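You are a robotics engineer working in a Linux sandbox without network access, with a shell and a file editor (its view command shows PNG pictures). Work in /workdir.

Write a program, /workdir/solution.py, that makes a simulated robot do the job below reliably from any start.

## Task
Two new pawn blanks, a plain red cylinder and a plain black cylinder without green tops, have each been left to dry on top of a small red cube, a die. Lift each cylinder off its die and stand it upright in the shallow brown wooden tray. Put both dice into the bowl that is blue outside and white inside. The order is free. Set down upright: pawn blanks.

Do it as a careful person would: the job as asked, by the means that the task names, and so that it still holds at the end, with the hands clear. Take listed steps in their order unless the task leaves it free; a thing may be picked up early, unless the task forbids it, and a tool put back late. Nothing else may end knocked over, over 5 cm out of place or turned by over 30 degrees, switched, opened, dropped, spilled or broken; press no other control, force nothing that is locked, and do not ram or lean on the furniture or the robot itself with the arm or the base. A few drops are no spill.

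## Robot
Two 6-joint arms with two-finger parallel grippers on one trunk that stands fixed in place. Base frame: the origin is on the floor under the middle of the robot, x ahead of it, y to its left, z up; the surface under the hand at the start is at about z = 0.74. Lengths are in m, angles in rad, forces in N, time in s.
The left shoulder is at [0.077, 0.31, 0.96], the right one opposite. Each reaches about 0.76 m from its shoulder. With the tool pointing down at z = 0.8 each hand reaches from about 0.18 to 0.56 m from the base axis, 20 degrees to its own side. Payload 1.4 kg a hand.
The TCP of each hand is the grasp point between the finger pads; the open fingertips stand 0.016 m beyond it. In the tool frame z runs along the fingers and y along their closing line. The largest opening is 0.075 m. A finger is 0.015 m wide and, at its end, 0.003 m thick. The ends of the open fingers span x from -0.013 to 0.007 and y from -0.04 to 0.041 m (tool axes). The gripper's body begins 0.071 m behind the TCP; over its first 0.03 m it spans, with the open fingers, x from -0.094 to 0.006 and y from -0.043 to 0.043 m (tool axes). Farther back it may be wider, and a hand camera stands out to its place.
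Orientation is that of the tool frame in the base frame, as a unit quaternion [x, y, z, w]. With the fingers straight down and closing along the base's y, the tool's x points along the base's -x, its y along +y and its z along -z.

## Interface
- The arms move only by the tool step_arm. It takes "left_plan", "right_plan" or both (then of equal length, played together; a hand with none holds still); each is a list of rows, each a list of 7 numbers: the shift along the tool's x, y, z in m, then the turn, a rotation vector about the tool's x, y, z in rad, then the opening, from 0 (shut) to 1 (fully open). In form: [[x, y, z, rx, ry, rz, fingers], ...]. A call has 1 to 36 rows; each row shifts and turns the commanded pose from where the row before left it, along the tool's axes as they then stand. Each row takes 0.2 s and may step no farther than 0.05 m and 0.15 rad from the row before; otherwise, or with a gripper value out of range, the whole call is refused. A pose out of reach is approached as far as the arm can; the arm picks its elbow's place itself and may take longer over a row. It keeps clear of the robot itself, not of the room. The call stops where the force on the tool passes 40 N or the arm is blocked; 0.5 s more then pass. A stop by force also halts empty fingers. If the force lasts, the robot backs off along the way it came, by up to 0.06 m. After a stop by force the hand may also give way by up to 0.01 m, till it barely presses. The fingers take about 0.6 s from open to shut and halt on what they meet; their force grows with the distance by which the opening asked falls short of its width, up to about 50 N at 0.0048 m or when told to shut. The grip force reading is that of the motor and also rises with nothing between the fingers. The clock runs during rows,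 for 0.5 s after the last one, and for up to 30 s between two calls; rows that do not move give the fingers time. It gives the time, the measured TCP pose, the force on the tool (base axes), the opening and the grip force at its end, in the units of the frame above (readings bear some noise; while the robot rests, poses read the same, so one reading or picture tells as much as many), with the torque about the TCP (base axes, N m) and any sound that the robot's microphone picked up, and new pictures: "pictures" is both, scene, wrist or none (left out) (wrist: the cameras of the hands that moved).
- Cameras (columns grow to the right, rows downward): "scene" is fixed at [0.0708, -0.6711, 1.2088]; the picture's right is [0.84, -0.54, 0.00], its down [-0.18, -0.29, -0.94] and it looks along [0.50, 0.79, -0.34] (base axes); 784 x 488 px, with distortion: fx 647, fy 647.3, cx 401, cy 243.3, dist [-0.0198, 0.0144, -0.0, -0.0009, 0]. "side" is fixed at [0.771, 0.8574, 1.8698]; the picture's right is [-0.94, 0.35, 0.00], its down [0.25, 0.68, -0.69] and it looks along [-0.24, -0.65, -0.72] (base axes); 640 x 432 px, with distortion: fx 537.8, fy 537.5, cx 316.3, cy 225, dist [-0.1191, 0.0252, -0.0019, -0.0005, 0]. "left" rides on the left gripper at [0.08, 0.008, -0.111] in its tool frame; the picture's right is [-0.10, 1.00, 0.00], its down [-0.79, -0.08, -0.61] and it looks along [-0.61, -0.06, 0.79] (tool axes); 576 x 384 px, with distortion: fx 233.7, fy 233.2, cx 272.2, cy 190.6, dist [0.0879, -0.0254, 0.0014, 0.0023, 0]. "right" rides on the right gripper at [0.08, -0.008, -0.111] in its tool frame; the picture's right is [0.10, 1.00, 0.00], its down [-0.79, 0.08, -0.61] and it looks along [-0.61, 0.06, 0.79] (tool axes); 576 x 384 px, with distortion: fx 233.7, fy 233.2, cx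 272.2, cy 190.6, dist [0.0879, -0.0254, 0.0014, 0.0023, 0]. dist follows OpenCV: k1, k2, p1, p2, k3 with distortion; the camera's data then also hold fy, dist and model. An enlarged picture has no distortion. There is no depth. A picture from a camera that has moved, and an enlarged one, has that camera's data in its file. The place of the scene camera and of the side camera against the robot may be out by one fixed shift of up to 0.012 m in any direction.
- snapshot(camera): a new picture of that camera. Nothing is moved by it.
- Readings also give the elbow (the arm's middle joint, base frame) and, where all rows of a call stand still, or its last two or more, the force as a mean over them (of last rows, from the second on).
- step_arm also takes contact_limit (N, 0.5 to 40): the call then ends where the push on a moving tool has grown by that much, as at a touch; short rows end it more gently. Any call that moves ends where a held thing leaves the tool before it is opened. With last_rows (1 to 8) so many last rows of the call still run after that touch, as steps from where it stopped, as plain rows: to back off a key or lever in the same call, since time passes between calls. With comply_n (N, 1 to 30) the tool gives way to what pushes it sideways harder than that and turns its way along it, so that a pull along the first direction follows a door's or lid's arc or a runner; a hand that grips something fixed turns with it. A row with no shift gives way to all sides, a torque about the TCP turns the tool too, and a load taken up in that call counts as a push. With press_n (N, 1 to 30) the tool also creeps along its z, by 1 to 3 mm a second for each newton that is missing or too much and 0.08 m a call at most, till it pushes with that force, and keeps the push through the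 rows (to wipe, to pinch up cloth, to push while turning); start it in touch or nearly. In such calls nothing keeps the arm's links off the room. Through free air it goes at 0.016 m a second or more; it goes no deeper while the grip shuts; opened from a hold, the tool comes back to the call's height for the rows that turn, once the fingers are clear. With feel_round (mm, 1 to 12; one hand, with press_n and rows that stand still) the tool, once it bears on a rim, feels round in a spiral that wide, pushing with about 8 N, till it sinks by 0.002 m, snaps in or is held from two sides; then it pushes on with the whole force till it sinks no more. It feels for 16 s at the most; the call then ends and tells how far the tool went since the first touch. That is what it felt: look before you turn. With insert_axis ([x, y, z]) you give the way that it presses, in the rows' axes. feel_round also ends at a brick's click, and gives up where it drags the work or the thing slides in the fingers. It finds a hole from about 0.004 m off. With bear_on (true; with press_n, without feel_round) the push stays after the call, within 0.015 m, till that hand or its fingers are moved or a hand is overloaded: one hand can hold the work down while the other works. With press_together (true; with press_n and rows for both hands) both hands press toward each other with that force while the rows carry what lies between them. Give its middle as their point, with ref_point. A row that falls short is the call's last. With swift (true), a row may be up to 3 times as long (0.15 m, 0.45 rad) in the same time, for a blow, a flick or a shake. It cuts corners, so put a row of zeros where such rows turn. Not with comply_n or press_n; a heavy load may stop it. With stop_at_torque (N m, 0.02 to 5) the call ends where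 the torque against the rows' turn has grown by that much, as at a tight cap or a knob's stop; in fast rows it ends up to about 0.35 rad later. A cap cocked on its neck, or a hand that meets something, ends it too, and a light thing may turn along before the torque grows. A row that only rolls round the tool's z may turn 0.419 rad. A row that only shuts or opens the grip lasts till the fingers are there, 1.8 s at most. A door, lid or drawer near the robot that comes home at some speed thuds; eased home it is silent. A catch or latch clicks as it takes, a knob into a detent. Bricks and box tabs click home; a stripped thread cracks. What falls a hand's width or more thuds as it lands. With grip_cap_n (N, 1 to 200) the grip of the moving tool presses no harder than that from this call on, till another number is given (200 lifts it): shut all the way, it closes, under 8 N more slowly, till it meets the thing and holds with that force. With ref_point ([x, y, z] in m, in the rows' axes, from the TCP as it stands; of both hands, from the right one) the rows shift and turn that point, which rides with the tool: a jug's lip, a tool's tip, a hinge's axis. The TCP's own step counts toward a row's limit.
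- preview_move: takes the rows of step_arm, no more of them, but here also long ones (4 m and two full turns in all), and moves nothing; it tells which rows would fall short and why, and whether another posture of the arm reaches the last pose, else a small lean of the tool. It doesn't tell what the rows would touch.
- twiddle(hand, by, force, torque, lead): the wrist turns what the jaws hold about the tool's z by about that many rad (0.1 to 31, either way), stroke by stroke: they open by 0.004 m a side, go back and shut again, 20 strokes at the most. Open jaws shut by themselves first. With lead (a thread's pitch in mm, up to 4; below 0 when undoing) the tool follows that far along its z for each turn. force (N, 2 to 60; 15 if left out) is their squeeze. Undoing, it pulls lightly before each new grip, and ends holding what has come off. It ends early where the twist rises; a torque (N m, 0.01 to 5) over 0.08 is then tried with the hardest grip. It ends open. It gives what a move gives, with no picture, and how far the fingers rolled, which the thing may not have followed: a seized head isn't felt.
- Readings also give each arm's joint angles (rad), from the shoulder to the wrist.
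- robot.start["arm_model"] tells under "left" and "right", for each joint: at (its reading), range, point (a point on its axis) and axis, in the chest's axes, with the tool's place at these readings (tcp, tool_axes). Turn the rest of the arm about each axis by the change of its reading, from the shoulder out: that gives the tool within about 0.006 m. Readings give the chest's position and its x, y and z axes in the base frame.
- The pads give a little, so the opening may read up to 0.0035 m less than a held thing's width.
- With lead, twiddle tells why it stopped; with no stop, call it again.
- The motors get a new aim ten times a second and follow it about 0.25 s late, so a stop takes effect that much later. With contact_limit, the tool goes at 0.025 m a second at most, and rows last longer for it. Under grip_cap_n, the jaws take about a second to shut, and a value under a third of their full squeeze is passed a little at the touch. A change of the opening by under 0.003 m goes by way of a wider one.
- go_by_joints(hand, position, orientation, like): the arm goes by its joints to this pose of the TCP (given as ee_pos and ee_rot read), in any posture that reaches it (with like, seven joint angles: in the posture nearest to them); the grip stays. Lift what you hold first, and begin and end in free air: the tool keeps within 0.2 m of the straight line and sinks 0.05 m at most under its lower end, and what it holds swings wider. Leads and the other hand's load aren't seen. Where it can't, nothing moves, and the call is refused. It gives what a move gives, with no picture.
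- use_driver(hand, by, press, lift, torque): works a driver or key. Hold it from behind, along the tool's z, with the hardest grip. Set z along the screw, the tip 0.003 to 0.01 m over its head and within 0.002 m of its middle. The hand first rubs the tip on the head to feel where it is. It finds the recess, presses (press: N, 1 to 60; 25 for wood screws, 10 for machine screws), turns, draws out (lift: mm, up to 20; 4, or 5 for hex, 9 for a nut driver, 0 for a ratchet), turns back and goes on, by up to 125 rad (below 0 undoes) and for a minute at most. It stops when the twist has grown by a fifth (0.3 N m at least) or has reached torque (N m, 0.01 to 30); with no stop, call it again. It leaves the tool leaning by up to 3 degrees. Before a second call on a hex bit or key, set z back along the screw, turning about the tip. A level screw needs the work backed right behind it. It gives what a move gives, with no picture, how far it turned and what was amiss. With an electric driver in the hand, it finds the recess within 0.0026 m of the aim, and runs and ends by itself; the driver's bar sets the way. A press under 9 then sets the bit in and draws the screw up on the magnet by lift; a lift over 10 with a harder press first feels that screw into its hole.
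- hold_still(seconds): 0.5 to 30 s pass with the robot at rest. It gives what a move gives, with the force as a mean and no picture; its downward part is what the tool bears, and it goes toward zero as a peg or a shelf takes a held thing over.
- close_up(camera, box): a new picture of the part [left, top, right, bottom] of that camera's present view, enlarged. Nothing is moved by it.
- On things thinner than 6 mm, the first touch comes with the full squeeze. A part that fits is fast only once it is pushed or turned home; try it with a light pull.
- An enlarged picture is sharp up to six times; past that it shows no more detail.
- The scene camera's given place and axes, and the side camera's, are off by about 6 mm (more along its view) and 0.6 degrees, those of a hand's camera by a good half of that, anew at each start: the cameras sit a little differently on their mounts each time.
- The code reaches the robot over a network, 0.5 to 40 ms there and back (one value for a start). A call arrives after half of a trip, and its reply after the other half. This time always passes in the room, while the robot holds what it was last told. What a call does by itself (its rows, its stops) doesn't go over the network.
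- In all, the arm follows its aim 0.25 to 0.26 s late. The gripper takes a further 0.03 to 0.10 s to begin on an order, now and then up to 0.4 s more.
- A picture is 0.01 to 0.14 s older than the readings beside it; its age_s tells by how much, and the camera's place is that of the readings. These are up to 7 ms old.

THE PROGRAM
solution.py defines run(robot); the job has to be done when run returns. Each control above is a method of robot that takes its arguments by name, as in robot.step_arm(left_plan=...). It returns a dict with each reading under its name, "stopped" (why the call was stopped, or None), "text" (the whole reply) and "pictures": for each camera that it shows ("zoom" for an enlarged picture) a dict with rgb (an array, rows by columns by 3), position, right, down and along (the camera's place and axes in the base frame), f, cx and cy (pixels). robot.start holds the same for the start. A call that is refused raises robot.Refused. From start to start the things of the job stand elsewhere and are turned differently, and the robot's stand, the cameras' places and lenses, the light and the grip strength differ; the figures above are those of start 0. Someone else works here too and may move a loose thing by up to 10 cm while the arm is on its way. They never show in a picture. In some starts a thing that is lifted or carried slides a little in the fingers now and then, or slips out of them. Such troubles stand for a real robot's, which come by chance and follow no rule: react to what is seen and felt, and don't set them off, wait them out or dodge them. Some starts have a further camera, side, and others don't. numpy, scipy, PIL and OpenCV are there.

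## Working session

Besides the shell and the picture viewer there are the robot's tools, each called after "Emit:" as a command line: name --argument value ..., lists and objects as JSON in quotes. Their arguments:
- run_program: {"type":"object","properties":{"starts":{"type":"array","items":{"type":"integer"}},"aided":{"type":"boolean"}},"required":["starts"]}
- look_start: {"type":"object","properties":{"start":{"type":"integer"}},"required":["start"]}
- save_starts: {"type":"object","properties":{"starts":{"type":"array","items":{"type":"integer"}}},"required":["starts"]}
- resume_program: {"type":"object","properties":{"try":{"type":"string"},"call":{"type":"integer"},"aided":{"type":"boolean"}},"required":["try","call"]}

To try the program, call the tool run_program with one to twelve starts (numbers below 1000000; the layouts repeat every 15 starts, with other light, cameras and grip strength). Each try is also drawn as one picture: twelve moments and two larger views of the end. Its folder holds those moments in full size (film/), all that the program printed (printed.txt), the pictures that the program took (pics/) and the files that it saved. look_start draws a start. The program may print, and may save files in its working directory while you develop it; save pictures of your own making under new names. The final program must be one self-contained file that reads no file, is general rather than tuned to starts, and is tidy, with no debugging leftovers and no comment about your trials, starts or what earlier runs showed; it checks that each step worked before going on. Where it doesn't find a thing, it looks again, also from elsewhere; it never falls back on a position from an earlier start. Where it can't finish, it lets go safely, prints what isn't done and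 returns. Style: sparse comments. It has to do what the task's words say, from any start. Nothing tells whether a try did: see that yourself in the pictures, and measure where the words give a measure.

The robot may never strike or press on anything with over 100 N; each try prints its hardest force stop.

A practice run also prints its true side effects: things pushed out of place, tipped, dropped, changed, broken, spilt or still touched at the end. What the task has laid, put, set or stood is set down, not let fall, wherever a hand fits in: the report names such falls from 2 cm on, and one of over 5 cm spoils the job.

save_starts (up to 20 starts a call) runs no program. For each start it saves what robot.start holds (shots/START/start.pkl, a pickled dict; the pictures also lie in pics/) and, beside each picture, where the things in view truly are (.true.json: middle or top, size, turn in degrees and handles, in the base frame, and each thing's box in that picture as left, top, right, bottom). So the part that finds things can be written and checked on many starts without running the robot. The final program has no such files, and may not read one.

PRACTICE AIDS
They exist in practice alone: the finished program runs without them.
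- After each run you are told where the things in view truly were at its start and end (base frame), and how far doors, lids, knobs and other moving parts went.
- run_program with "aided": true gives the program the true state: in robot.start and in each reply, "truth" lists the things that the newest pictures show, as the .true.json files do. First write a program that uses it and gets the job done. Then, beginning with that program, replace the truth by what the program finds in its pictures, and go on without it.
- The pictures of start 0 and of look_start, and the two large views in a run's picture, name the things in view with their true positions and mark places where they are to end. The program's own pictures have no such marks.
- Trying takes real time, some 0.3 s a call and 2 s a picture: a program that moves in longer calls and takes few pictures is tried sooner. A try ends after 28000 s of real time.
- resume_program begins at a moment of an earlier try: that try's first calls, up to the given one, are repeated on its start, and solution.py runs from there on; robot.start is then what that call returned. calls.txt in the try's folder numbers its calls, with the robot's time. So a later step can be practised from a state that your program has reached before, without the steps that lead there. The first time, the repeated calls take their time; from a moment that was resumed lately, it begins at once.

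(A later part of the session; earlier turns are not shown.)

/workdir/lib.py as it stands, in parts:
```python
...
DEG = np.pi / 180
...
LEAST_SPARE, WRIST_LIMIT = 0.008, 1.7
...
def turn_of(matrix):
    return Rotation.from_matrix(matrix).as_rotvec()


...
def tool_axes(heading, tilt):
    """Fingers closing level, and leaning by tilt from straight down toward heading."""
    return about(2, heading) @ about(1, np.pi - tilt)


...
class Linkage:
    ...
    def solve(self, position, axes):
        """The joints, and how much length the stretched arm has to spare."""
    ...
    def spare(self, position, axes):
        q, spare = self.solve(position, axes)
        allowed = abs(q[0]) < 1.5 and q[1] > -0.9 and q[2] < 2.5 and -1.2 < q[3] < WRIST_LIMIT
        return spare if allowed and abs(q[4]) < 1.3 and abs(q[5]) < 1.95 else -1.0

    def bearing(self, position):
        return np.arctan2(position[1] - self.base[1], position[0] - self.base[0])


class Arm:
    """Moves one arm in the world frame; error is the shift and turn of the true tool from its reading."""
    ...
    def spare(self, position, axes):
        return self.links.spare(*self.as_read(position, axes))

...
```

```bash
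cd /workdir && cut -c1-230 runs/015_start66/dev.txt | awk '$1>=112' | grep -v "examine\|anchor moved" | head -24; echo ...; cut -c1-200 runs/015_start66/dev.txt | tail -16;  echo; cut -c1-170 runs/015_start60/dev.txt | sed -n '/FAULT/,$p' | grep "FAULT\|SETB\|scan\|GRASP\|refine" | cut -c1-150| head -40
```

```text
112 103.3 scan 112 left standing-r(320,161,-1)q0.98 stacked-b(485,-47,78)q0.81 d[0.0 0.1 0.3] w[-0.8 -0.7  0.3]
113 103.3 GRASP standing-r(321,161,7)q0.94 6.7 ('left', -58, 45, 0.046) 2.7s
114 109.0     move l 5 to [304.4 172.4 865.0] [-58.1  20.0] off [ 0.3 -0.1  0.3] F [ 2.1 -1.2 -1.9]
115 109.0 scan 115 left tray(730,142,93)q0.98 standing-r(319,160,-2)q0.99 stacked-b(484,-45,6)q0.95 die(481,103,89)q0.64 d[-0.4  0.1  0.6] w[-2.3 -1.2 -0.4]
116 109.0 GRASP standing-r(318,160,3)q0.98 5.9 ('left', 2, 45, 0.046) 1.1s
117 114.8 OUT OF REACH ["left hand out of reach, approached as far as the arm can: row 17 (row 17: the arm would meet the robot's body; short by 0.011 m and 0.0 rad)"]
118 115.5 SETBACK the left arm stopped short (out of reach)
118 115.5     move l 9 to [312.3 160.1 802.6] [ 1.6 45.0] off [ 0.5  0.3 43.3] F [ 0.9 -0.4  3.2]
118 115.5 GRASP standing-r(318,160,3)q0.98 5.6 ('left', 2, 45, 0.046) 2.7s
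119 119.6     move l 5 to [299.5 152.1 865.0] [ 1.6 20.0] off [-2.0  1.2 -1.7] F [-2.1  0.9 -0.6]
120 119.6 scan 120 left tray(730,143,91)q0.88 standing-r(318,160,1)q0.89 stacked-b(484,-43,-2)q0.89 d[-0.4 -0.2 -0.3] w[-1.7 -0.9 -0.4]
121 119.6 GRASP standing-r(318,160,2)q0.97 5.7 ('left', 2, 45, 0.046) 1.2s
122 123.0 OUT OF REACH ["left hand out of reach, approached as far as the arm can: row 5 (row 5: the arm would meet the robot's body; short by 0.013 m and 0.0 rad)"]
123 123.8 SETBACK the left arm stopped short (out of reach)
123 123.8     move l 5 to [312.7 160.1 802.6] [ 1.6 45.0] off [ 1.6 -0.6 42.6] F [-0.1 -0.4  4.4]
123 123.8 GRASP standing-r(318,160,2)q0.97 5.7 ('left', 2, 45, 0.046) 2.8s
124 128.0     move l 5 to [299.9 152.2 865.0] [ 1.6 20.0] off [-0.8  0.8 -1.2] F [-6.0  2.1 -1.1]
125 128.0 scan 125 left tray(727,142,92)q0.92 standing-r(318,160,14)q0.96 stacked-b(483,-42,86)q0.86 d[-0.7 -0.3 -0.6] w[-1.9 -1.0 -0.4]
126 128.0 GRASP standing-r(318,160,-1)q0.97 5.5 ('left', 2, 45, 0.046) 1.1s
127 131.3 OUT OF REACH ["left hand out of reach, approached as far as the arm can: row 5 (row 5: the arm would meet the robot's body; short by 0.012 m and 0.0 rad)"]
128 132.0 SETBACK the left arm stopped short (out of reach)
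128 132.0     move l 5 to [312.8 159.9 802.6] [ 1.6 45.0] off [ 1.7  0.5 42.2] F [ 2.1 -0.9  1.5]
128 132.0 GRASP standing-r(318,160,-1)q0.97 5.5 ('left', 2, 45, 0.046) 2.7s
129 135.5     move l 1 to [314.5 160.4 865.0] [ 1.7 44.5] off [-0.8 -0.8  2.6] F [ 0.0  0.9 -3.1]
...
143 157.3 OUT OF REACH ["left hand out of reach, approached as far as the arm can: row 9 (row 9: the arm would meet the robot's body; short by 0.024 m and 0.0 rad)"]
144 158.0     anchor moved [0.3 0.5 0.0] 0.7s
144 158.0 SETBACK the left arm stopped short (out of reach)
144 158.0     move l 5 to [312.3 158.7 802.2] [16.6 48.0] off [ 1.2  0.1 52.9] F [0.9 0.6 2.2]
144 158.0 GRASP standing-r(318,160,2)q0.97 5.8 ('left', -73, 48, 0.046) 2.7s
145 163.8     move l 13 to [305.3 176.1 865.0] [-73.4  20.0] off [-1.5  0.1 -2.8] F [-3.3  0.4 -0.9]
146 163.8 scan 146 left bowl(641,-64,1)q0.90 standing-r(318,161,-9)q0.98 die(480,105,89)q0.65 d[ 0.2 -0.1  0.6] w[-1.3 -1.2 -0.3]
147 163.8  examine 147 standing-r(318,161,-9)q0.98 -> standing-r(318,161,-3)q0.95
147 163.8 GRASP standing-r(318,161,-3)q0.95 5.8 ('left', -73, 48, 0.046) 1.1s
148 167.4     move l 5 to [315.9 166.6 802.2] [-73.3  48.0] off [-0.5 -1.2 -1.3] F [-0.7 -1.2  3.6]
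150 167.4  refine 150 True standing-r(318,160,-11)q0.95 q0.92/1 change [ 0.6 -3.2 -5.8] d[0.2 1.2 5.0] w[-1.1 -2.2 -0.2]
151 169.2     move l 2 to [316.0 165.5 768.2] [-73.3  48.0] off [-2.7  0.8 -2.1] F [-0.3  0.0  3.0]
153 169.2  refine 153 False standing-r(318,160,-11)q0.95 q0.21/10 change [0.3 0.4 0.7] d[0.2 1.0 4.1] w[-1.1 -2.1 -0.2]
153 169.2 SETBACK the red pawn blank is not where it was
154 175.5     move l 13 to [ 300.0  460.0 1000.0] [17.2  2.9] off [-2.0  0.4 -3.2] F [-5.3 -3.8 -2.8]
154 175.5 END

 26  20.6 FAULT ('red pawn blank', 1, 0.5) [495.8  76.6 808.0]
 28  22.9 SETBACK injected drop
 35  27.5 scan 33 left tray(582,82,39)q0.94 die(425,47,86)q0.90 stacked-b(422,-101,1)q0.77 standing-r(511,68,34)q0.53 d[ 0.5 -1.5  0.3] w[ 3.8  0.1 -0
 35  27.5 GRASP stacked-b(422,-101,1)q0.77 2.7 ('left', -48, 30, 0.046) 0.4s
 37  30.8 scan 37 left stacked-b(424,-104,-5)q0.78 d[ 0.3 -0.9  0.2] w[ 3.4  0.1 -0.4]
 38  30.8 GRASP stacked-b(423,-103,86)q0.65 2.7 ('left', -48, 30, 0.046) 0.1s
 41  32.6  refine 41 True stacked-b(424,-102,87)q0.65 q0.85/1 change [2.8 1.7 0.5] d[-0.3 -2.0 -5.8] w[ 4.3  0.8 -0.6]
 44  34.3  refine 44 True stacked-b(425,-103,96)q0.65 q0.85/1 change [ 1.6 -1.5 -0.5] d[-0.9 -1.1 -6.2] w[ 4.0 -0.0 -0.7]
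 52  41.2 scan 51 left tray(584,86,38)q0.87 standing-r(513,74,33)q0.53 d[-1.6 -2.5 -2.7] w[ 3.3  0.2 -0.7]
 64  53.4 scan 64 left bowl(608,-170,-1)q0.61 tray(582,85,39)q0.88 standing-b(613,103,-1)q0.97 standing-r(512,72,34)q0.53 d[ 0.4 -1.4 -2.1] w[ 3.2  0.
 65  53.4 GRASP die(425,47,86)q0.90 4.3 ('right', 86, 30, 0.046) 0.5s
 69  62.1 scan 68 right tray(583,83,40)q0.83 die(426,48,-0)q0.85 standing-b(614,102,-22)q0.77 d[-1.5  2.3  6.9] w[ 0.1 -2.0  1.4]
 70  62.1 GRASP die(426,49,-0)q0.92 4.0 ('right', 90, 30, 0.046) 0.2s
 73  64.9  refine 73 True die(427,48,-1)q0.92 q0.91/1 change [ 0.6 -3.8  3.1] d[-2.6  3.0  2.1] w[-0.4 -2.6  1.6]
 76  66.5  refine 76 True die(427,49,-3)q0.92 q0.85/1 change [ 0.6  1.7 -0.4] d[-2.7  1.7  3.0] w[-0.4 -2.5  1.6]
 81  72.8 FAULT ('die', 1, 0.5) [510.1 -65.6 815.4]
 83  75.2 SETBACK injected drop
 89  79.9 scan 88 right tray(584,83,40)q0.83 bowl(614,-172,-4)q0.90 die(424,-102,90)q0.93 standing-r(514,92,2)q0.90 standing-b(615,102,-22)q0.77 die(5
 89  79.9 GRASP standing-r(514,92,2)q0.90 5.2 ('right', 56, 36, 0.046) 0.3s
 92  82.9 scan 91 right tray(584,85,40)q0.81 standing-b(614,103,-4)q0.78 d[-2.0 -0.1  4.7] w[-0.2 -2.3  1.2]
 93  82.9 SETBACK the red pawn blank is not where it was
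 97  92.3 scan 96 left tray(581,82,39)q0.94 standing-b(612,100,8)q0.98 die(508,-63,46)q0.74 die(423,-102,-0)q0.72 d[ 0.4 -0.5 -1.3] w[ 3.3  0.0 -0.9]
100  95.0 scan 99 left bowl(610,-172,-2)q0.73 tray(581,82,40)q0.97 standing-b(612,100,-1)q0.99 lying-r(521,68,169)q0.64 die(423,-102,-2)q0.64 d[ 2.9 -
100  95.0 GRASP lying-r(521,68,169)q0.64 inf None 0.1s
100  95.0 SETBACK the red pawn blank cannot be taken where it is
103  97.8 scan 102 left tray(583,84,40)q0.93 standing-b(614,102,-1)q0.98 die(424,-102,0)q0.78 die(509,-63,49)q0.70 standing-r(510,70,-15)q0.53 d[-1.0 
103  97.8 GRASP die(424,-102,0)q0.78 3.6 ('right', 0, 30, 0.046) 0.5s
107 106.2 scan 106 right tray(584,83,38)q0.69 standing-b(615,101,-1)q0.96 die(425,-102,-2)q0.78 die(510,-63,-26)q0.46 d[-1.8  0.7  1.6] w[-0.3 -1.9  1
108 106.2 GRASP die(427,-102,-2)q0.87 3.3 ('right', -2, 30, 0.046) 0.1s
111 108.9  refine 111 True die(427,-102,-1)q0.87 q0.92/1 change [-0.8  0.3  1.7] d[-3.5  0.1  5.2] w[-1.0 -1.3  1.2]
114 110.4  refine 114 True die(429,-103,-3)q0.87 q0.93/1 change [ 3.0 -1.5 -0.9] d[-4.5  0.5  5.7] w[-0.4 -1.5  1.1]
123 119.4 scan 123 right tray(587,83,40)q0.71 bowl(616,-169,-4)q0.95 d[-6.0  0.4  0.9] w[-1.4 -2.4  1.5]
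135 131.8 scan 134 right tray(587,85,40)q0.82 bowl(617,-169,9)q0.95 die(625,-168,0)q0.00 standing-b(618,103,14)q0.96 die(512,-62,51)q0.77 d[-4.0 -1.1 
135 131.8 GRASP die(512,-62,51)q0.77 6.0 ('right', 51, 30, 0.046) 0.5s
138 134.6 scan 137 right tray(587,81,42)q0.66 bowl(618,-169,10)q0.69 standing-b(616,100,-6)q0.97 standing-r(511,101,7)q0.53 die(512,-62,49)q0.78 d[-2.
139 134.6 GRASP die(511,-62,51)q0.82 6.0 ('right', 51, 30, 0.046) 0.2s
142 137.3  refine 142 True die(512,-62,50)q0.82 q0.92/1 change [-0.2 -1.6 -1.1] d[-2.9  1.5  3.7] w[-0.9 -2.2  1.1]
145 139.0  refine 145 True die(513,-61,49)q0.82 q0.91/1 change [ 0.6  1.3 -1.1] d[-3.5  0.4  4.5] w[-0.7 -2.3  1.1]
152 145.6 scan 151 right tray(589,79,41)q0.78 bowl(618,-170,-4)q0.92 die(627,-169,0)q0.00 standing-b(619,99,-1)q0.98 d[-3.8  1.6 -1.1] w[-1.4 -2.9  1.
164 158.1 scan 163 right tray(590,83,40)q0.80 bowl(618,-170,-4)q0.94 die(614,-171,0)q0.00 die(614,-171,0)q0.00 standing-b(620,102,-6)q0.95 standing-r(
```

```bash
cd /workdir && cat lib.py parts/x_dev.py > solution.py
```

```text
(no output)
```

Emit:
run_program --starts '[70,71,72,73,74,75,76,77,78,79,80,81]'

```text
start 70: the program ran to its end; ended at 122 s after 142 calls; force stops 0; side effects: none; picture: runs/016_start70/film.png
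truly, at the start (base frame, m): pawn blank middle [0.43, 0.15, 0.771], turned -90.0 degrees; piece tray top [0.541, 0.193, 0.745], turned -62.0 degrees; pawn blank middle [0.43, 0.0, 0.771], turned -90.0 degrees; dice middle [0.43, 0.15, 0.748], turned -90.0 degrees; bowl middle [0.537, -0.003, 0.774], turned 6.0 degrees; dice middle [0.43, 0.0, 0.748], turned -90.0 degrees; piece tray middle [0.541, 0.193, 0.751], turned -62.0 degrees; kitchen scale tare button middle [0.559, -0.31, 0.759], slid to -0.0 (shut 0.0, open 0.002)
truly, at the end (base frame, m): pawn blank middle [0.561, 0.164, 0.76], turned -83.0 degrees; piece tray top [0.543, 0.193, 0.745], turned -62.0 degrees; pawn blank middle [0.54, 0.21, 0.76], turned -64.0 degrees; dice middle [0.544, -0.009, 0.756], turned -125.0 degrees; bowl middle [0.537, -0.003, 0.774], turned 6.0 degrees; dice middle [0.517, 0.009, 0.756], turned -123.0 degrees; work light switch middle [0.542, -0.44, 0.769], turned to 10.0 degrees (shut -10.0, open 10.0); adapter plug middle [0.62, -0.44, 0.788], turned 90.0 degrees; kitchen scale tare button middle [0.559, -0.31, 0.759], slid to -0.0 (shut 0.0, open 0.002); chess rook middle [0.655, 0.598, 0.795], turned -91.0 degrees; chess pawn middle [0.654, 0.629, 0.793], turned -98.0 degrees; piece tray middle [0.543, 0.193, 0.751], turned -62.0 degrees
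truly, parts that move: kitchen scale tare button slides from 0 (shut) to 2 (open) mm: -0 at the start, -0 to -0 on the way, -0 at the end; work light switch turns from -10 (shut) to 10 (open) degrees: 10 at the start, 10 to 10 on the way, 10 at the end; clock start key slides from 0 (shut) to 2 (open) mm: -0 at the start, -0 to -0 on the way, -0 at the end; clock minutes key slides from 0 (shut) to 2 (open) mm: -0 at the start, -0 to -0 on the way, -0 at the end; clock clear key slides from 0 (shut) to 2 (open) mm: -0 at the start, -0 to -0 on the way, -0 at the end; clock rocker turns from -6 (shut) to 6 (open) degrees: 6 at the start, 6 to 6 on the way, 6 at the end; clock battery lid turns from 0 (shut) to 110 (open) degrees: -0 at the start, -0 to -0 on the way, -0 at the end; top desk pedestal drawer slides from 0 (shut) to 455 (open) mm: 0 at the start, 0 to 0 on the way, 0 at the end
Both pawn blanks stand in the tray and both dice lie in the bowl.

start 71: the program ran to its end; ended at 140 s after 140 calls; force stops 0; side effects: none; picture: runs/016_start71/film.png
truly, at the start (base frame, m): pawn blank middle [0.38, 0.05, 0.771], turned -90.0 degrees; piece tray top [0.624, 0.063, 0.745], turned 63.0 degrees; pawn blank middle [0.38, -0.1, 0.771], turned -90.0 degrees; dice middle [0.38, 0.05, 0.748], turned -90.0 degrees; bowl middle [0.495, -0.142, 0.774], turned -14.0 degrees; dice middle [0.38, -0.1, 0.748], turned -90.0 degrees; piece tray middle [0.624, 0.063, 0.751], turned 63.0 degrees; kitchen scale tare button middle [0.509, -0.41, 0.759], slid to -0.0 (shut 0.0, open 0.002); kitchen scale middle [0.595, -0.355, 0.749], turned -90.0 degrees
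truly, at the end (base frame, m): pawn blank middle [0.616, 0.034, 0.76], turned -92.0 degrees; piece tray top [0.624, 0.063, 0.745], turned 63.0 degrees; pawn blank middle [0.642, 0.089, 0.76], turned -58.0 degrees; dice middle [0.505, -0.155, 0.756], turned -137.0 degrees; bowl middle [0.495, -0.142, 0.774], turned -14.0 degrees; dice middle [0.482, -0.136, 0.756], turned -82.0 degrees; work light switch middle [0.492, -0.54, 0.769], turned to 10.0 degrees (shut -10.0, open 10.0); kitchen scale tare button middle [0.509, -0.41, 0.759], slid to -0.0 (shut 0.0, open 0.002); adapter plug middle [0.57, -0.54, 0.788], turned 90.0 degrees; chess rook middle [0.605, 0.498, 0.795], turned -91.0 degrees; chess pawn middle [0.604, 0.529, 0.793], turned -98.0 degrees; chess knight middle [0.632, 0.497, 0.798], turned -60.0 degrees; chess pawn middle [0.628, 0.528, 0.793], turned -140.0 degrees; kitchen scale middle [0.595, -0.355, 0.749], turned -90.0 degrees; chess bishop middle [0.657, 0.5, 0.798], turned -4.0 degrees; chess pawn middle [0.657, 0.529, 0.793], turned -35.0 degrees
truly, parts that move: kitchen scale tare button slides from 0 (shut) to 2 (open) mm: -0 at the start, -0 to -0 on the way, -0 at the end; work light switch turns from -10 (shut) to 10 (open) degrees: 10 at the start, 10 to 10 on the way, 10 at the end; clock start key slides from 0 (shut) to 2 (open) mm: -0 at the start, -0 to -0 on the way, -0 at the end; clock minutes key slides from 0 (shut) to 2 (open) mm: -0 at the start, -0 to -0 on the way, -0 at the end; clock clear key slides from 0 (shut) to 2 (open) mm: -0 at the start, -0 to -0 on the way, -0 at the end; clock rocker turns from -6 (shut) to 6 (open) degrees: 6 at the start, 6 to 6 on the way, 6 at the end; clock battery lid turns from 0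 (shut) to 110 (open) degrees: -0 at the start, -0 to -0 on the way, -0 at the end
Both pawn blanks stand in the tray and both dice lie in the bowl.

start 72: the program ran to its end; ended at 137 s after 134 calls; force stops 0; side effects: none; picture: runs/016_start72/film.png
truly, at the start (base frame, m): pawn blank middle [0.48, 0.1, 0.771], turned -90.0 degrees; piece tray top [0.674, 0.148, 0.745], turned 43.0 degrees; pawn blank middle [0.48, -0.05, 0.771], turned -90.0 degrees; dice middle [0.48, 0.1, 0.748], turned -90.0 degrees; bowl middle [0.658, -0.094, 0.774], turned 27.0 degrees; dice middle [0.48, -0.05, 0.748], turned -90.0 degrees; piece tray middle [0.674, 0.148, 0.751], turned 43.0 degrees
truly, at the end (base frame, m): pawn blank middle [0.668, 0.137, 0.76], turned -79.0 degrees; piece tray top [0.674, 0.148, 0.745], turned 43.0 degrees; pawn blank middle [0.695, 0.178, 0.76], turned -90.0 degrees; dice middle [0.676, -0.083, 0.756], turned -168.0 degrees; bowl middle [0.658, -0.094, 0.774], turned 27.0 degrees; dice middle [0.681, -0.11, 0.759], turned 144.0 degrees; work light switch middle [0.592, -0.49, 0.769], turned to 10.0 degrees (shut -10.0, open 10.0); kitchen scale tare button middle [0.609, -0.36, 0.759], slid to -0.0 (shut 0.0, open 0.002); adapter plug middle [0.67, -0.49, 0.788], turned 90.0 degrees
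truly, parts that move: work light switch turns from -10 (shut) to 10 (open) degrees: 10 at the start, 10 to 10 on the way, 10 at the end; kitchen scale tare button slides from 0 (shut) to 2 (open) mm: -0 at the start, -0 to -0 on the way, -0 at the end; clock start key slides from 0 (shut) to 2 (open) mm: -0 at the start, -0 to -0 on the way, -0 at the end; clock minutes key slides from 0 (shut) to 2 (open) mm: -0 at the start, -0 to -0 on the way, -0 at the end; clock clear key slides from 0 (shut) to 2 (open) mm: -0 at the start, -0 to -0 on the way, -0 at the end; clock rocker turns from -6 (shut) to 6 (open) degrees: 6 at the start, 6 to 6 on the way, 6 at the end; clock battery lid turns from 0 (shut) to 110 (open) degrees: -0 at the start, -0 to -0 on the way, -0 at the end; top desk pedestal drawer slides from 0 (shut) to 455 (open) mm: 0 at the start, 0 to 0 on the way, 0 at the end
Both pawn blanks stand in the tray and both dice lie in the bowl.

start 73: the program ran to its end; ended at 128 s after 134 calls; force stops 0; side effects: none; picture: runs/016_start73/film.png
truly, at the start (base frame, m): pawn blank middle [0.43, 0.1, 0.771], turned -90.0 degrees; piece tray top [0.652, 0.131, 0.745], turned 19.0 degrees; pawn blank middle [0.43, -0.05, 0.771], turned -90.0 degrees; dice middle [0.43, 0.1, 0.748], turned -90.0 degrees; bowl middle [0.612, -0.059, 0.774], turned -8.0 degrees; dice middle [0.43, -0.05, 0.748], turned -90.0 degrees; kitchen scale tare button middle [0.559, -0.36, 0.759], slid to -0.0 (shut 0.0, open 0.002); kitchen scale middle [0.645, -0.305, 0.749], turned -90.0 degrees
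truly, at the end (base frame, m): pawn blank middle [0.625, 0.121, 0.76], turned -64.0 degrees; piece tray top [0.652, 0.131, 0.745], turned 19.0 degrees; pawn blank middle [0.69, 0.14, 0.76], turned -47.0 degrees; dice middle [0.621, -0.055, 0.756], turned -155.0 degrees; bowl middle [0.612, -0.059, 0.774], turned -8.0 degrees; dice middle [0.589, -0.067, 0.756], turned -65.0 degrees; work light switch middle [0.542, -0.49, 0.769], turned to 10.0 degrees (shut -10.0, open 10.0); kitchen scale tare button middle [0.559, -0.36, 0.759], slid to -0.0 (shut 0.0, open 0.002); adapter plug middle [0.62, -0.49, 0.788], turned 90.0 degrees; chess rook middle [0.655, 0.548, 0.795], turned -91.0 degrees; chess pawn middle [0.654, 0.579, 0.793], turned -98.0 degrees; chess knight middle [0.682, 0.547, 0.798], turned -60.0 degrees; chess pawn middle [0.678, 0.578, 0.793], turned -140.0 degrees
truly, parts that move: kitchen scale tare button slides from 0 (shut) to 2 (open) mm: -0 at the start, -0 to -0 on the way, -0 at the end; work light switch turns from -10 (shut) to 10 (open) degrees: 10 at the start, 10 to 10 on the way, 10 at the end; clock start key slides from 0 (shut) to 2 (open) mm: -0 at the start, -0 to -0 on the way, -0 at the end; clock minutes key slides from 0 (shut) to 2 (open) mm: -0 at the start, -0 to -0 on the way, -0 at the end; clock clear key slides from 0 (shut) to 2 (open) mm: -0 at the start, -0 to -0 on the way, -0 at the end; clock rocker turns from -6 (shut) to 6 (open) degrees: 6 at the start, 6 to 6 on the way, 6 at the end; clock battery lid turns from 0 (shut) to 110 (open) degrees: -0 at the start, -0 to -0 on the way, -0 at the end
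Both pawn blanks stand in the tray and both dice lie in the bowl.

start 74: the program ran to its end; ended at 122 s after 137 calls; force stops 0; side effects: none; picture: runs/016_start74/film.png
truly, at the start (base frame, m): pawn blank middle [0.43, 0.05, 0.771], turned -90.0 degrees; piece tray top [0.535, 0.054, 0.745], turned 106.0 degrees; pawn blank middle [0.43, -0.1, 0.771], turned -90.0 degrees; dice middle [0.43, 0.05, 0.748], turned -90.0 degrees; bowl middle [0.562, -0.158, 0.774], turned 64.0 degrees; dice middle [0.43, -0.1, 0.748], turned -90.0 degrees; piece tray middle [0.535, 0.054, 0.751], turned 106.0 degrees; kitchen scale tare button middle [0.559, -0.41, 0.759], slid to -0.0 (shut 0.0, open 0.002); chess rook middle [0.655, 0.498, 0.795], turned -91.0 degrees
truly, at the end (base frame, m): pawn blank middle [0.545, 0.023, 0.76], turned -87.0 degrees; piece tray top [0.535, 0.054, 0.745], turned 106.0 degrees; pawn blank middle [0.53, 0.087, 0.76], turned -94.0 degrees; dice middle [0.548, -0.163, 0.756], turned -75.0 degrees; bowl middle [0.562, -0.158, 0.774], turned 64.0 degrees; dice middle [0.57, -0.158, 0.756], turned -75.0 degrees; work light switch middle [0.542, -0.54, 0.769], turned to 10.0 degrees (shut -10.0, open 10.0); kitchen scale tare button middle [0.559, -0.41, 0.759], slid to -0.0 (shut 0.0, open 0.002); adapter plug middle [0.62, -0.54, 0.788], turned 90.0 degrees; kitchen scale middle [0.645, -0.355, 0.749], turned -90.0 degrees
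truly, parts that move: kitchen scale tare button slides from 0 (shut) to 2 (open) mm: -0 at the start, -0 to -0 on the way, -0 at the end; work light switch turns from -10 (shut) to 10 (open) degrees: 10 at the start, 10 to 10 on the way, 10 at the end; clock start key slides from 0 (shut) to 2 (open) mm: -0 at the start, -0 to -0 on the way, -0 at the end; clock minutes key slides from 0 (shut) to 2 (open) mm: -0 at the start, -0 to -0 on the way, -0 at the end; clock clear key slides from 0 (shut) to 2 (open) mm: -0 at the start, -0 to -0 on the way, -0 at the end; clock rocker turns from -6 (shut) to 6 (open) degrees: 6 at the start, 6 to 6 on the way, 6 at the end; clock battery lid turns from 0 (shut) to 110 (open) degrees: -0 at the start, -0 to -0 on the way, -0 at the end
Both pawn blanks stand in the tray and both dice lie in the bowl.

start 75: the program ran to its end; ended at 136 s after 154 calls; force stops 0; side effects: none; picture: runs/016_start75/film.png
truly, at the start (base frame, m): pawn blank middle [0.43, 0.05, 0.771], turned -90.0 degrees; piece tray top [0.586, 0.088, 0.745], turned 41.0 degrees; pawn blank middle [0.43, -0.1, 0.771], turned -90.0 degrees; dice middle [0.43, 0.05, 0.748], turned -90.0 degrees; bowl middle [0.623, -0.167, 0.774], turned 15.0 degrees; dice middle [0.43, -0.1, 0.748], turned -90.0 degrees; piece tray middle [0.586, 0.088, 0.751], turned 41.0 degrees; kitchen scale tare button middle [0.559, -0.41, 0.759], slid to -0.0 (shut 0.0, open 0.002)
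truly, at the end (base frame, m): pawn blank middle [0.616, 0.106, 0.76], turned -60.0 degrees; piece tray top [0.586, 0.088, 0.745], turned 41.0 degrees; pawn blank middle [0.564, 0.069, 0.76], turned -82.0 degrees; dice middle [0.61, -0.17, 0.756], turned -74.0 degrees; bowl middle [0.623, -0.167, 0.774], turned 15.0 degrees; dice middle [0.632, -0.167, 0.756], turned -76.0 degrees; work light switch middle [0.542, -0.54, 0.769], turned to 10.0 degrees (shut -10.0, open 10.0); kitchen scale tare button middle [0.559, -0.41, 0.759], slid to -0.0 (shut 0.0, open 0.002); adapter plug middle [0.62, -0.54, 0.788], turned 90.0 degrees; chess rook middle [0.655, 0.498, 0.795], turned -91.0 degrees; chess pawn middle [0.654, 0.529, 0.793], turned -98.0 degrees; chess knight middle [0.682, 0.497, 0.798], turned -60.0 degrees; chess pawn middle [0.678, 0.528, 0.793], turned -140.0 degrees; kitchen scale middle [0.645, -0.355, 0.749], turned -90.0 degrees
truly, parts that move: kitchen scale tare button slides from 0 (shut) to 2 (open) mm: -0 at the start, -0 to -0 on the way, -0 at the end; work light switch turns from -10 (shut) to 10 (open) degrees: 10 at the start, 10 to 10 on the way, 10 at the end; clock start key slides from 0 (shut) to 2 (open) mm: -0 at the start, -0 to -0 on the way, -0 at the end; clock minutes key slides from 0 (shut) to 2 (open) mm: -0 at the start, -0 to -0 on the way, -0 at the end; clock clear key slides from 0 (shut) to 2 (open) mm: -0 at the start, -0 to -0 on the way, -0 at the end; clock rocker turns from -6 (shut) to 6 (open) degrees: 6 at the start, 6 to 6 on the way, 6 at the end; clock battery lid turns from 0 (shut) to 110 (open) degrees: -0 at the start, -0 to -0 on the way, -0 at the end; top desk pedestal drawer slides from 0 (shut)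 to 455 (open) mm: 0 at the start, 0 to 0 on the way, 0 at the end
Trying again: the die is not where it was.
Both pawn blanks stand in the tray and both dice lie in the bowl.

start 76: the program ran to its end; ended at 137 s after 140 calls; force stops 0; side effects: none; picture: runs/016_start76/film.png
truly, at the start (base frame, m): pawn blank middle [0.38, 0.1, 0.771], turned -90.0 degrees; piece tray top [0.518, 0.158, 0.745], turned 137.0 degrees; pawn blank middle [0.38, -0.05, 0.771], turned -90.0 degrees; dice middle [0.38, 0.1, 0.748], turned -90.0 degrees; bowl middle [0.51, -0.065, 0.774], turned -8.0 degrees; dice middle [0.38, -0.05, 0.748], turned -90.0 degrees; piece tray middle [0.518, 0.158, 0.751], turned 137.0 degrees
truly, at the end (base frame, m): pawn blank middle [0.498, 0.18, 0.76], turned -90.0 degrees; piece tray top [0.518, 0.158, 0.745], turned 137.0 degrees; pawn blank middle [0.541, 0.137, 0.76], turned -75.0 degrees; dice middle [0.51, -0.065, 0.756], turned -134.0 degrees; bowl middle [0.51, -0.065, 0.774], turned -8.0 degrees; dice middle [0.493, -0.083, 0.756], turned -40.0 degrees; work light switch middle [0.492, -0.49, 0.769], turned to 10.0 degrees (shut -10.0, open 10.0); kitchen scale tare button middle [0.509, -0.36, 0.759], slid to -0.0 (shut 0.0, open 0.002); adapter plug middle [0.57, -0.49, 0.788], turned 90.0 degrees; chess rook middle [0.605, 0.548, 0.795], turned -91.0 degrees; chess pawn middle [0.604, 0.579, 0.793], turned -98.0 degrees; chess knight middle [0.632, 0.547, 0.798], turned -60.0 degrees; chess pawn middle [0.628, 0.578, 0.793], turned -140.0 degrees; kitchen scale middle [0.595, -0.305, 0.749], turned -90.0 degrees; chess bishop middle [0.657, 0.55, 0.798], turned -4.0 degrees; chess pawn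 middle [0.657, 0.579, 0.793], turned -35.0 degrees
truly, parts that move: work light switch turns from -10 (shut) to 10 (open) degrees: 10 at the start, 10 to 10 on the way, 10 at the end; kitchen scale tare button slides from 0 (shut) to 2 (open) mm: -0 at the start, -0 to -0 on the way, -0 at the end; clock start key slides from 0 (shut) to 2 (open) mm: -0 at the start, -0 to -0 on the way, -0 at the end; clock minutes key slides from 0 (shut) to 2 (open) mm: -0 at the start, -0 to -0 on the way, -0 at the end; clock clear key slides from 0 (shut) to 2 (open) mm: -0 at the start, -0 to -0 on the way, -0 at the end; clock rocker turns from -6 (shut) to 6 (open) degrees: 6 at the start, 6 to 6 on the way, 6 at the end; clock battery lid turns from 0 (shut) to 110 (open) degrees: -0 at the start, -0 to -0 on the way, -0 at the end
Both pawn blanks stand in the tray and both dice lie in the bowl.

start 77: the program ran to its end; ended at 147 s after 144 calls; force stops 0; side effects: none; picture: runs/016_start77/film.png
truly, at the start (base frame, m): pawn blank middle [0.38, 0.1, 0.771], turned -90.0 degrees; piece tray top [0.518, 0.123, 0.745], turned 95.0 degrees; pawn blank middle [0.38, -0.05, 0.771], turned -90.0 degrees; dice middle [0.38, 0.1, 0.748], turned -90.0 degrees; bowl middle [0.606, -0.121, 0.774], turned -174.0 degrees; dice middle [0.38, -0.05, 0.748], turned -90.0 degrees; piece tray middle [0.518, 0.123, 0.751], turned 95.0 degrees; kitchen scale tare button middle [0.509, -0.36, 0.759], slid to -0.0 (shut 0.0, open 0.002); kitchen scale middle [0.595, -0.305, 0.749], turned -90.0 degrees
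truly, at the end (base frame, m): pawn blank middle [0.517, 0.154, 0.76], turned -106.0 degrees; piece tray top [0.518, 0.123, 0.745], turned 95.0 degrees; pawn blank middle [0.523, 0.109, 0.76], turned -86.0 degrees; dice middle [0.614, -0.118, 0.756], turned -160.0 degrees; bowl middle [0.606, -0.121, 0.774], turned -174.0 degrees; dice middle [0.59, -0.126, 0.756], turned -71.0 degrees; work light switch middle [0.492, -0.49, 0.769], turned to 10.0 degrees (shut -10.0, open 10.0); kitchen scale tare button middle [0.509, -0.36, 0.759], slid to -0.0 (shut 0.0, open 0.002); adapter plug middle [0.57, -0.49, 0.788], turned 90.0 degrees; kitchen scale middle [0.595, -0.305, 0.749], turned -90.0 degrees
truly, parts that move: kitchen scale tare button slides from 0 (shut) to 2 (open) mm: -0 at the start, -0 to -0 on the way, -0 at the end; work light switch turns from -10 (shut) to 10 (open) degrees: 10 at the start, 10 to 10 on the way, 10 at the end; clock start key slides from 0 (shut) to 2 (open) mm: -0 at the start, -0 to -0 on the way, -0 at the end; clock minutes key slides from 0 (shut) to 2 (open) mm: -0 at the start, -0 to -0 on the way, -0 at the end; clock clear key slides from 0 (shut) to 2 (open) mm: -0 at the start, -0 to -0 on the way, -0 at the end; clock rocker turns from -6 (shut) to 6 (open) degrees: 6 at the start, 6 to 6 on the way, 6 at the end; clock battery lid turns from 0 (shut) to 110 (open) degrees: -0 at the start, -0 to -0 on the way, -0 at the end
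Both pawn blanks stand in the tray and both dice lie in the bowl.

start 78: the program ran to its end; ended at 132 s after 138 calls; force stops 0; side effects: none; picture: runs/016_start78/film.png
truly, at the start (base frame, m): pawn blank middle [0.43, 0.05, 0.771], turned -90.0 degrees; piece tray top [0.623, 0.118, 0.745], turned -173.0 degrees; pawn blank middle [0.43, -0.1, 0.771], turned -90.0 degrees; dice middle [0.43, 0.05, 0.748], turned -90.0 degrees; bowl middle [0.576, -0.149, 0.774], turned 59.0 degrees; dice middle [0.43, -0.1, 0.748], turned -90.0 degrees; piece tray middle [0.623, 0.118, 0.751], turned -173.0 degrees
truly, at the end (base frame, m): pawn blank middle [0.659, 0.12, 0.76], turned -72.0 degrees; piece tray top [0.623, 0.118, 0.745], turned -173.0 degrees; pawn blank middle [0.596, 0.113, 0.76], turned -48.0 degrees; dice middle [0.583, -0.147, 0.756], turned -162.0 degrees; bowl middle [0.576, -0.149, 0.774], turned 59.0 degrees; dice middle [0.558, -0.157, 0.756], turned -72.0 degrees; work light switch middle [0.542, -0.54, 0.769], turned to 10.0 degrees (shut -10.0, open 10.0); kitchen scale tare button middle [0.559, -0.41, 0.759], slid to -0.0 (shut 0.0, open 0.002); adapter plug middle [0.62, -0.54, 0.788], turned 90.0 degrees; chess rook middle [0.655, 0.498, 0.795], turned -91.0 degrees; chess pawn middle [0.654, 0.529, 0.793], turned -98.0 degrees; chess knight middle [0.682, 0.497, 0.798], turned -60.0 degrees; chess pawn middle [0.678, 0.528, 0.793], turned -140.0 degrees; kitchen scale middle [0.645, -0.355, 0.749], turned -90.0 degrees
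truly, parts that move: work light switch turns from -10 (shut) to 10 (open) degrees: 10 at the start, 10 to 10 on the way, 10 at the end; kitchen scale tare button slides from 0 (shut) to 2 (open) mm: -0 at the start, -0 to -0 on the way, -0 at the end; clock start key slides from 0 (shut) to 2 (open) mm: -0 at the start, -0 to -0 on the way, -0 at the end; clock minutes key slides from 0 (shut) to 2 (open) mm: -0 at the start, -0 to -0 on the way, -0 at the end; clock clear key slides from 0 (shut) to 2 (open) mm: -0 at the start, -0 to -0 on the way, -0 at the end; clock rocker turns from -6 (shut) to 6 (open) degrees: 6 at the start, 6 to 6 on the way, 6 at the end; clock battery lid turns from 0 (shut) to 110 (open) degrees: -0 at the start, -0 to -0 on the way, -0 at the end
Both pawn blanks stand in the tray and both dice lie in the bowl.

start 79: the program ran to its end; ended at 127 s after 137 calls; force stops 0; side effects: none; picture: runs/016_start79/film.png
truly, at the start (base frame, m): pawn blank middle [0.48, 0.05, 0.771], turned -90.0 degrees; piece tray top [0.59, 0.086, 0.745], turned -125.0 degrees; pawn blank middle [0.48, -0.1, 0.771], turned -90.0 degrees; dice middle [0.48, 0.05, 0.748], turned -90.0 degrees; bowl middle [0.646, -0.115, 0.774], turned 168.0 degrees; dice middle [0.48, -0.1, 0.748], turned -90.0 degrees; piece tray middle [0.59, 0.086, 0.751], turned -125.0 degrees
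truly, at the end (base frame, m): pawn blank middle [0.611, 0.11, 0.76], turned -92.0 degrees; piece tray top [0.59, 0.086, 0.745], turned -125.0 degrees; pawn blank middle [0.578, 0.058, 0.76], turned -85.0 degrees; dice middle [0.658, -0.112, 0.756], turned -71.0 degrees; bowl middle [0.646, -0.115, 0.774], turned 168.0 degrees; dice middle [0.626, -0.121, 0.756], turned -71.0 degrees; work light switch middle [0.592, -0.54, 0.769], turned to 10.0 degrees (shut -10.0, open 10.0); kitchen scale tare button middle [0.609, -0.41, 0.759], slid to -0.0 (shut 0.0, open 0.002); adapter plug middle [0.67, -0.54, 0.788], turned 90.0 degrees
truly, parts that move: work light switch turns from -10 (shut) to 10 (open) degrees: 10 at the start, 10 to 10 on the way, 10 at the end; kitchen scale tare button slides from 0 (shut) to 2 (open) mm: -0 at the start, -0 to -0 on the way, -0 at the end; clock start key slides from 0 (shut) to 2 (open) mm: -0 at the start, -0 to -0 on the way, -0 at the end; clock minutes key slides from 0 (shut) to 2 (open) mm: -0 at the start, -0 to -0 on the way, -0 at the end; clock clear key slides from 0 (shut) to 2 (open) mm: -0 at the start, -0 to -0 on the way, -0 at the end; clock rocker turns from -6 (shut) to 6 (open) degrees: 6 at the start, 6 to 6 on the way, 6 at the end; clock battery lid turns from 0 (shut) to 110 (open) degrees: -0 at the start, -0 to -0 on the way, -0 at the end; top desk pedestal drawer slides from 0 (shut) to 455 (open) mm: 0 at the start, 0 to 0 on the way, 0 at the end
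Both pawn blanks stand in the tray and both dice lie in the bowl.

start 80: the program ran to its end; ended at 124 s after 137 calls; force stops 0; side effects: none; picture: runs/016_start80/film.png
truly, at the start (base frame, m): pawn blank middle [0.43, 0.05, 0.771], turned -90.0 degrees; piece tray top [0.573, 0.096, 0.745], turned 7.0 degrees; pawn blank middle [0.43, -0.1, 0.771], turned -90.0 degrees; dice middle [0.43, 0.05, 0.748], turned -90.0 degrees; bowl middle [0.58, -0.059, 0.774], turned -5.0 degrees; dice middle [0.43, -0.1, 0.748], turned -90.0 degrees; piece tray middle [0.573, 0.096, 0.751], turned 7.0 degrees
truly, at the end (base frame, m): pawn blank middle [0.609, 0.101, 0.76], turned -76.0 degrees; piece tray top [0.573, 0.096, 0.745], turned 7.0 degrees; pawn blank middle [0.547, 0.092, 0.76], turned -51.0 degrees; dice middle [0.598, -0.072, 0.756], turned -134.0 degrees; bowl middle [0.58, -0.059, 0.774], turned -5.0 degrees; dice middle [0.576, -0.049, 0.756], turned -46.0 degrees; work light switch middle [0.542, -0.54, 0.769], turned to 10.0 degrees (shut -10.0, open 10.0); kitchen scale tare button middle [0.559, -0.41, 0.759], slid to -0.0 (shut 0.0, open 0.002); adapter plug middle [0.62, -0.54, 0.788], turned 90.0 degrees; chess rook middle [0.654, 0.498, 0.795], turned -91.0 degrees; chess pawn middle [0.654, 0.529, 0.793], turned -98.0 degrees; kitchen scale middle [0.645, -0.355, 0.749], turned -90.0 degrees; chess knight middle [0.682, 0.497, 0.798], turned -60.0 degrees; chess pawn middle [0.678, 0.529, 0.793], turned -140.0 degrees
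truly, parts that move: work light switch turns from -10 (shut) to 10 (open) degrees: 10 at the start, 10 to 10 on the way, 10 at the end; kitchen scale tare button slides from 0 (shut) to 2 (open) mm: -0 at the start, -0 to -0 on the way, -0 at the end; clock start key slides from 0 (shut) to 2 (open) mm: -0 at the start, -0 to -0 on the way, -0 at the end; clock minutes key slides from 0 (shut) to 2 (open) mm: -0 at the start, -0 to -0 on the way, -0 at the end; clock clear key slides from 0 (shut) to 2 (open) mm: -0 at the start, -0 to -0 on the way, -0 at the end; clock rocker turns from -6 (shut) to 6 (open) degrees: 6 at the start, 6 to 6 on the way, 6 at the end; clock battery lid turns from 0 (shut) to 110 (open) degrees: -0 at the start, -0 to -0 on the way, -0 at the end; top desk pedestal drawer slides from 0 (shut) to 455 (open) mm: 0 at the start, 0 to 0 on the way, 0 at the end
Both pawn blanks stand in the tray and both dice lie in the bowl.

start 81: the program ran to its end; ended at 141 s after 138 calls; force stops 0; side effects: none; picture: runs/016_start81/film.png
truly, at the start (base frame, m): pawn blank middle [0.48, 0.1, 0.771], turned -90.0 degrees; piece tray top [0.731, 0.132, 0.745], turned 91.0 degrees; pawn blank middle [0.48, -0.05, 0.771], turned -90.0 degrees; dice middle [0.48, 0.1, 0.748], turned -90.0 degrees; bowl middle [0.649, -0.081, 0.774], turned -173.0 degrees; dice middle [0.48, -0.05, 0.748], turned -90.0 degrees
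truly, at the end (base frame, m): pawn blank middle [0.72, 0.163, 0.76], turned -61.0 degrees; piece tray top [0.731, 0.132, 0.745], turned 91.0 degrees; pawn blank middle [0.723, 0.117, 0.76], turned -65.0 degrees; dice middle [0.663, -0.076, 0.756], turned -157.0 degrees; bowl middle [0.649, -0.081, 0.774], turned -173.0 degrees; dice middle [0.63, -0.087, 0.756], turned -66.0 degrees; work light switch middle [0.592, -0.49, 0.769], turned to 10.0 degrees (shut -10.0, open 10.0); kitchen scale tare button middle [0.609, -0.36, 0.759], slid to -0.0 (shut 0.0, open 0.002); adapter plug middle [0.67, -0.49, 0.788], turned 90.0 degrees
truly, parts that move: work light switch turns from -10 (shut) to 10 (open) degrees: 10 at the start, 10 to 10 on the way, 10 at the end; kitchen scale tare button slides from 0 (shut) to 2 (open) mm: -0 at the start, -0 to -0 on the way, -0 at the end; clock start key slides from 0 (shut) to 2 (open) mm: -0 at the start, -0 to -0 on the way, -0 at the end; clock minutes key slides from 0 (shut) to 2 (open) mm: -0 at the start, -0 to -0 on the way, -0 at the end; clock clear key slides from 0 (shut) to 2 (open) mm: -0 at the start, -0 to -0 on the way, -0 at the end; clock rocker turns from -6 (shut) to 6 (open) degrees: 6 at the start, 6 to 6 on the way, 6 at the end; clock battery lid turns from 0 (shut) to 110 (open) degrees: -0 at the start, -0 to -0 on the way, -0 at the end; top desk pedestal drawer slides from 0 (shut) to 455 (open) mm: 0 at the start, 0 to 0 on the way, 0 at the end
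Both pawn blanks stand in the tray and both dice lie in the bowl.
```

```bash
cd /workdir; python3 an.py 016 | cut -c1-220
```

```text
016_start70 142 121.5 END | refq min 0.68 chg max 2.5,3.1| met min 0.29 fill min 0.82| touch z [1, 2, -6, -2] xy [4, 2, 2, 2] cnt 0.00 0.00 0.00 0.00 0.00 0.80 0.65 0.81 1.60 1.32 | sta:l-22/30 sta:l-9/36 die:l0/30 die:l
        4   0.0 mount left False [0.0 0.0 0.0]
       64  50.2  in hand 64 fill 0.85 met 0.79/1 w 17.3 middle [-1.1 -0.2  7.5] change [-2.6 -0.2 -2.5] upright 39.7 change 3.7
016_start71 140 139.5 END | refq min 0.86 chg max 2.7,3.0| met min 0.70 fill min 0.82| touch z [3, -1, -2, 6] xy [5, 4, 1, 0] cnt 0.00 0.00 0.00 0.00 0.00 0.69 0.69 1.40 | sta:l-52/36 sta:l-38/33 die:l0/30 die:r-3/33
016_start72 134 136.7 END | refq min 0.64 chg max 5.1,5.8| met min 0.64 fill min 0.86| touch z [1, 2, -4, 8] xy [4, 5, 2, 3] cnt 0.00 0.00 0.81 0.61 1.60 | sta:l-26/36 sta:l-40/42 die:r89/30 die:r-1/30
      118 113.6 DELIVER 7.6 bowl die (array([678.8, -96.2, 753.0]), -2, 42) 0.1s
016_start73 134 127.5 END | refq min 0.60 chg max 8.2,3.6| met min 0.68 fill min 0.81| touch z [1, 1, -3, -6] xy [2, 6, 2, 2] cnt 0.00 0.00 0.00 0.80 0.56 1.58 1.16 | sta:l-27/33 sta:l-42/42 die:r89/30 die:r0/30
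       37  30.0     move l 5 to [540.7 143.1 915.2] [-17.2  23.0] off [-4.3  0.8 -8.9] F [-2.0  1.1 -3.0]
      123 113.5     move r 1 to [586.3 -61.7 809.4] [24.4 20.6] off [ 2.2  3.9 12.2] F [ 0.1 -1.0 -0.6]
016_start74 137 122.0 END | refq min 0.77 chg max 3.6,3.0| met min 0.74 fill min 0.78| touch z [2, 2, -3, -4] xy [5, 5, 2, 1] cnt 0.00 0.00 0.00 0.76 0.79 1.49 | sta:l-34/30 sta:r29/36 die:r0/30 die:r0/30
       69  60.1     move r 1 to [526.8  79.9 865.0] [24.2 36.5] off [3.2 2.7 9.0] F [4.8 4.2 1.2]
016_start75 154 136.3 END | refq min 0.00 chg max 3.8,4.1| met min 0.61 fill min 0.81| touch z [-1, 2, -3, -5] xy [5, 1, 2, 2] cnt 0.00 0.00 0.77 0.62 1.44 | sta:l-35/30 sta:r29/36 die:r-1/30 die:r-13/30 die:r-1/30
       59  47.3  in hand 59 fill 0.83 met 0.88/1 w 17.4 middle [-0.5 -0.2  9.2] change [-2.2 -0.2 -1.4] upright 39.1 change 3.2
       84  68.6 SETBACK the die is not where it was
016_start76 140 136.5 END | refq min 0.83 chg max 2.8,4.0| met min 0.92 fill min 0.75| touch z [0, 2, -3, 0] xy [2, 2, 1, 1] cnt 0.00 0.00 0.00 0.00 0.00 0.00 0.00 0.78 0.82 1.55 1.49 | sta:l-34/30 sta:l-33/30 die:l1/30 
      103  96.2     move l 1 to [507.8 -75.5 865.0] [-40.0  26.7] off [ 3.6 -0.7 11.9] F [-1.2 -0.2  0.5]
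016_start77 144 146.9 END | refq min 0.79 chg max 4.8,2.7| met min 0.68 fill min 0.79| touch z [2, 2, -3, -5] xy [2, 1, 1, 2] cnt 0.00 0.00 0.00 0.00 0.77 0.79 1.55 | sta:r39/33 sta:l-32/27 die:r89/30 die:r0/30
016_start78 138 132.3 END | refq min 0.70 chg max 3.9,8.6| met min 0.69 fill min 0.75| touch z [1, 4, -3, -4] xy [4, 4, 1, 1] cnt 0.00 0.00 0.77 0.79 1.55 | sta:l-34/36 sta:l-47/30 die:r88/30 die:r-1/30
016_start79 137 126.6 END | refq min 0.66 chg max 4.1,5.9| met min 0.89 fill min 0.80| touch z [0, -1, -2, -4] xy [1, 5, 1, 3] cnt 0.00 0.00 0.80 0.78 1.54 | sta:l-17/30 sta:l-45/30 die:r-3/30 die:r-1/30
016_start80 137 124.3 END | refq min 0.82 chg max 4.1,3.6| met min 0.75 fill min 0.79| touch z [1, 3, -3, -4] xy [2, 5, 3, 1] cnt 0.00 0.00 0.00 0.00 0.00 0.80 0.79 1.50 | sta:l-35/30 sta:l-48/30 die:l-1/30 die:r1/30
        4   0.0 mount left False [0.0 0.0 0.0]
016_start81 138 140.8 END | refq min 0.67 chg max 4.9,6.2| met min 0.57 fill min 0.92| touch z [2, -2, -2, 1] xy [2, 4, 2, 1] cnt 0.00 0.00 0.79 0.79 1.53 | sta:l-25/48 sta:l-39/48 die:r88/30 die:r-2/30
       58  54.9 DELIVER 7.1 tray standing (array([721.2, 118.0, 745.0]), -15, 51) 0.1s
      122 118.4 DELIVER 7.6 bowl die (array([634.3, -79.2, 758.0]), 21, 27) 0.3s
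```

```bash
cd /workdir && cat > parts/x_probe.py <<'EOF'


import pickle
def run(robot):
    rng = np.random.default_rng(1); out = []
    for side in ("left",):
        arm = Arm(robot, side)
        while len(out) < 500:
            p = np.array([rng.uniform(0.22, 0.42), rng.uniform(-0.25, 0.3), rng.choice([0.755, 0.8, 0.865, 0.93])])
            h = arm.links.bearing(p) + rng.uniform(-1.9, 1.9); t = rng.uniform(-10, 50) * DEG
            R = tool_axes(h, t)
            if arm.spare(p, R) < LEAST_SPARE: continue
            here, now = arm.command
            row = [*(now.T @ (p - here)), *turn_of(now.T @ R), 0.6]
            try: text = robot.preview_move(left_plan=[[float(x) for x in row]])["text"]
            except robot.Refused as e: text = "REFUSED " + str(e)
            out.append((p, h, t, arm.links.solve(p, R)[0], text))
    pickle.dump(out, open("probe.pkl", "wb"))
EOF
cat lib.py parts/x_probe.py > solution.py
```

```text
(no output)
```

Emit:
run_program --starts '[66]' --aided true

```text
start 66: the program ran to its end; ended at 6 s after 500 calls; force stops 0; side effects: none; picture: runs/017_start66/film.png
truly, at the start (base frame, m): pawn blank middle [0.48, 0.1, 0.771], turned -90.0 degrees; piece tray top [0.731, 0.132, 0.745], turned 91.0 degrees; pawn blank middle [0.48, -0.05, 0.771], turned -90.0 degrees; dice middle [0.48, 0.1, 0.748], turned -90.0 degrees; bowl middle [0.649, -0.081, 0.774], turned -173.0 degrees; dice middle [0.48, -0.05, 0.748], turned -90.0 degrees; kitchen scale tare button middle [0.609, -0.36, 0.759], slid to -0.0 (shut 0.0, open 0.002)
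truly, at the end (base frame, m): pawn blank middle [0.48, 0.1, 0.771], turned -90.0 degrees; piece tray top [0.731, 0.132, 0.745], turned 91.0 degrees; pawn blank middle [0.48, -0.05, 0.771], turned -90.0 degrees; dice middle [0.48, 0.1, 0.748], turned -90.0 degrees; bowl middle [0.649, -0.081, 0.774], turned -173.0 degrees; dice middle [0.48, -0.05, 0.748], turned -90.0 degrees; kitchen scale tare button middle [0.609, -0.36, 0.759], slid to -0.0 (shut 0.0, open 0.002)
truly, parts that move: kitchen scale tare button slides from 0 (shut) to 2 (open) mm: -0 at the start, -0 to -0 on the way, -0 at the end
```

```bash
cd /workdir && cat lib.py parts/x_dev.py > solution.py; python3 -c "
import pickle,re,collections,glob
P=pickle.load(open(glob.glob('runs/017*/probe.pkl')[0],'rb'))
c=collections.Counter(re.sub(r'-?\d+\.?\d*','#',p[4])[:330] for p in P)
for k,v in c.most_common(8):print(v,k)
"
```

```text
341 every row is in reach
117 left hand would fall short: row # (row #: the arm would meet the other arm; short by # m and # rad; no clear posture reaches the last pose from here; it does with the tool turned by [#, #, #] rad about the base axes)
17 left hand would fall short: row # (row #: the arm would meet the robot's body; short by # m and # rad; no clear posture reaches the last pose from here; it does with the tool turned by [#, #, #] rad about the base axes)
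13 left hand would fall short: row # (row #: the arm would meet the other arm; short by # m and # rad; no clear posture reaches the last pose from here)
11 left hand would fall short: row # (row #: the arm would meet the other arm; short by # m and # rad; another posture of the arm reaches the last pose)
1 left hand would fall short: row # (row #: the arm would meet the robot's body; short by # m and # rad; no clear posture reaches the last pose from here)
```

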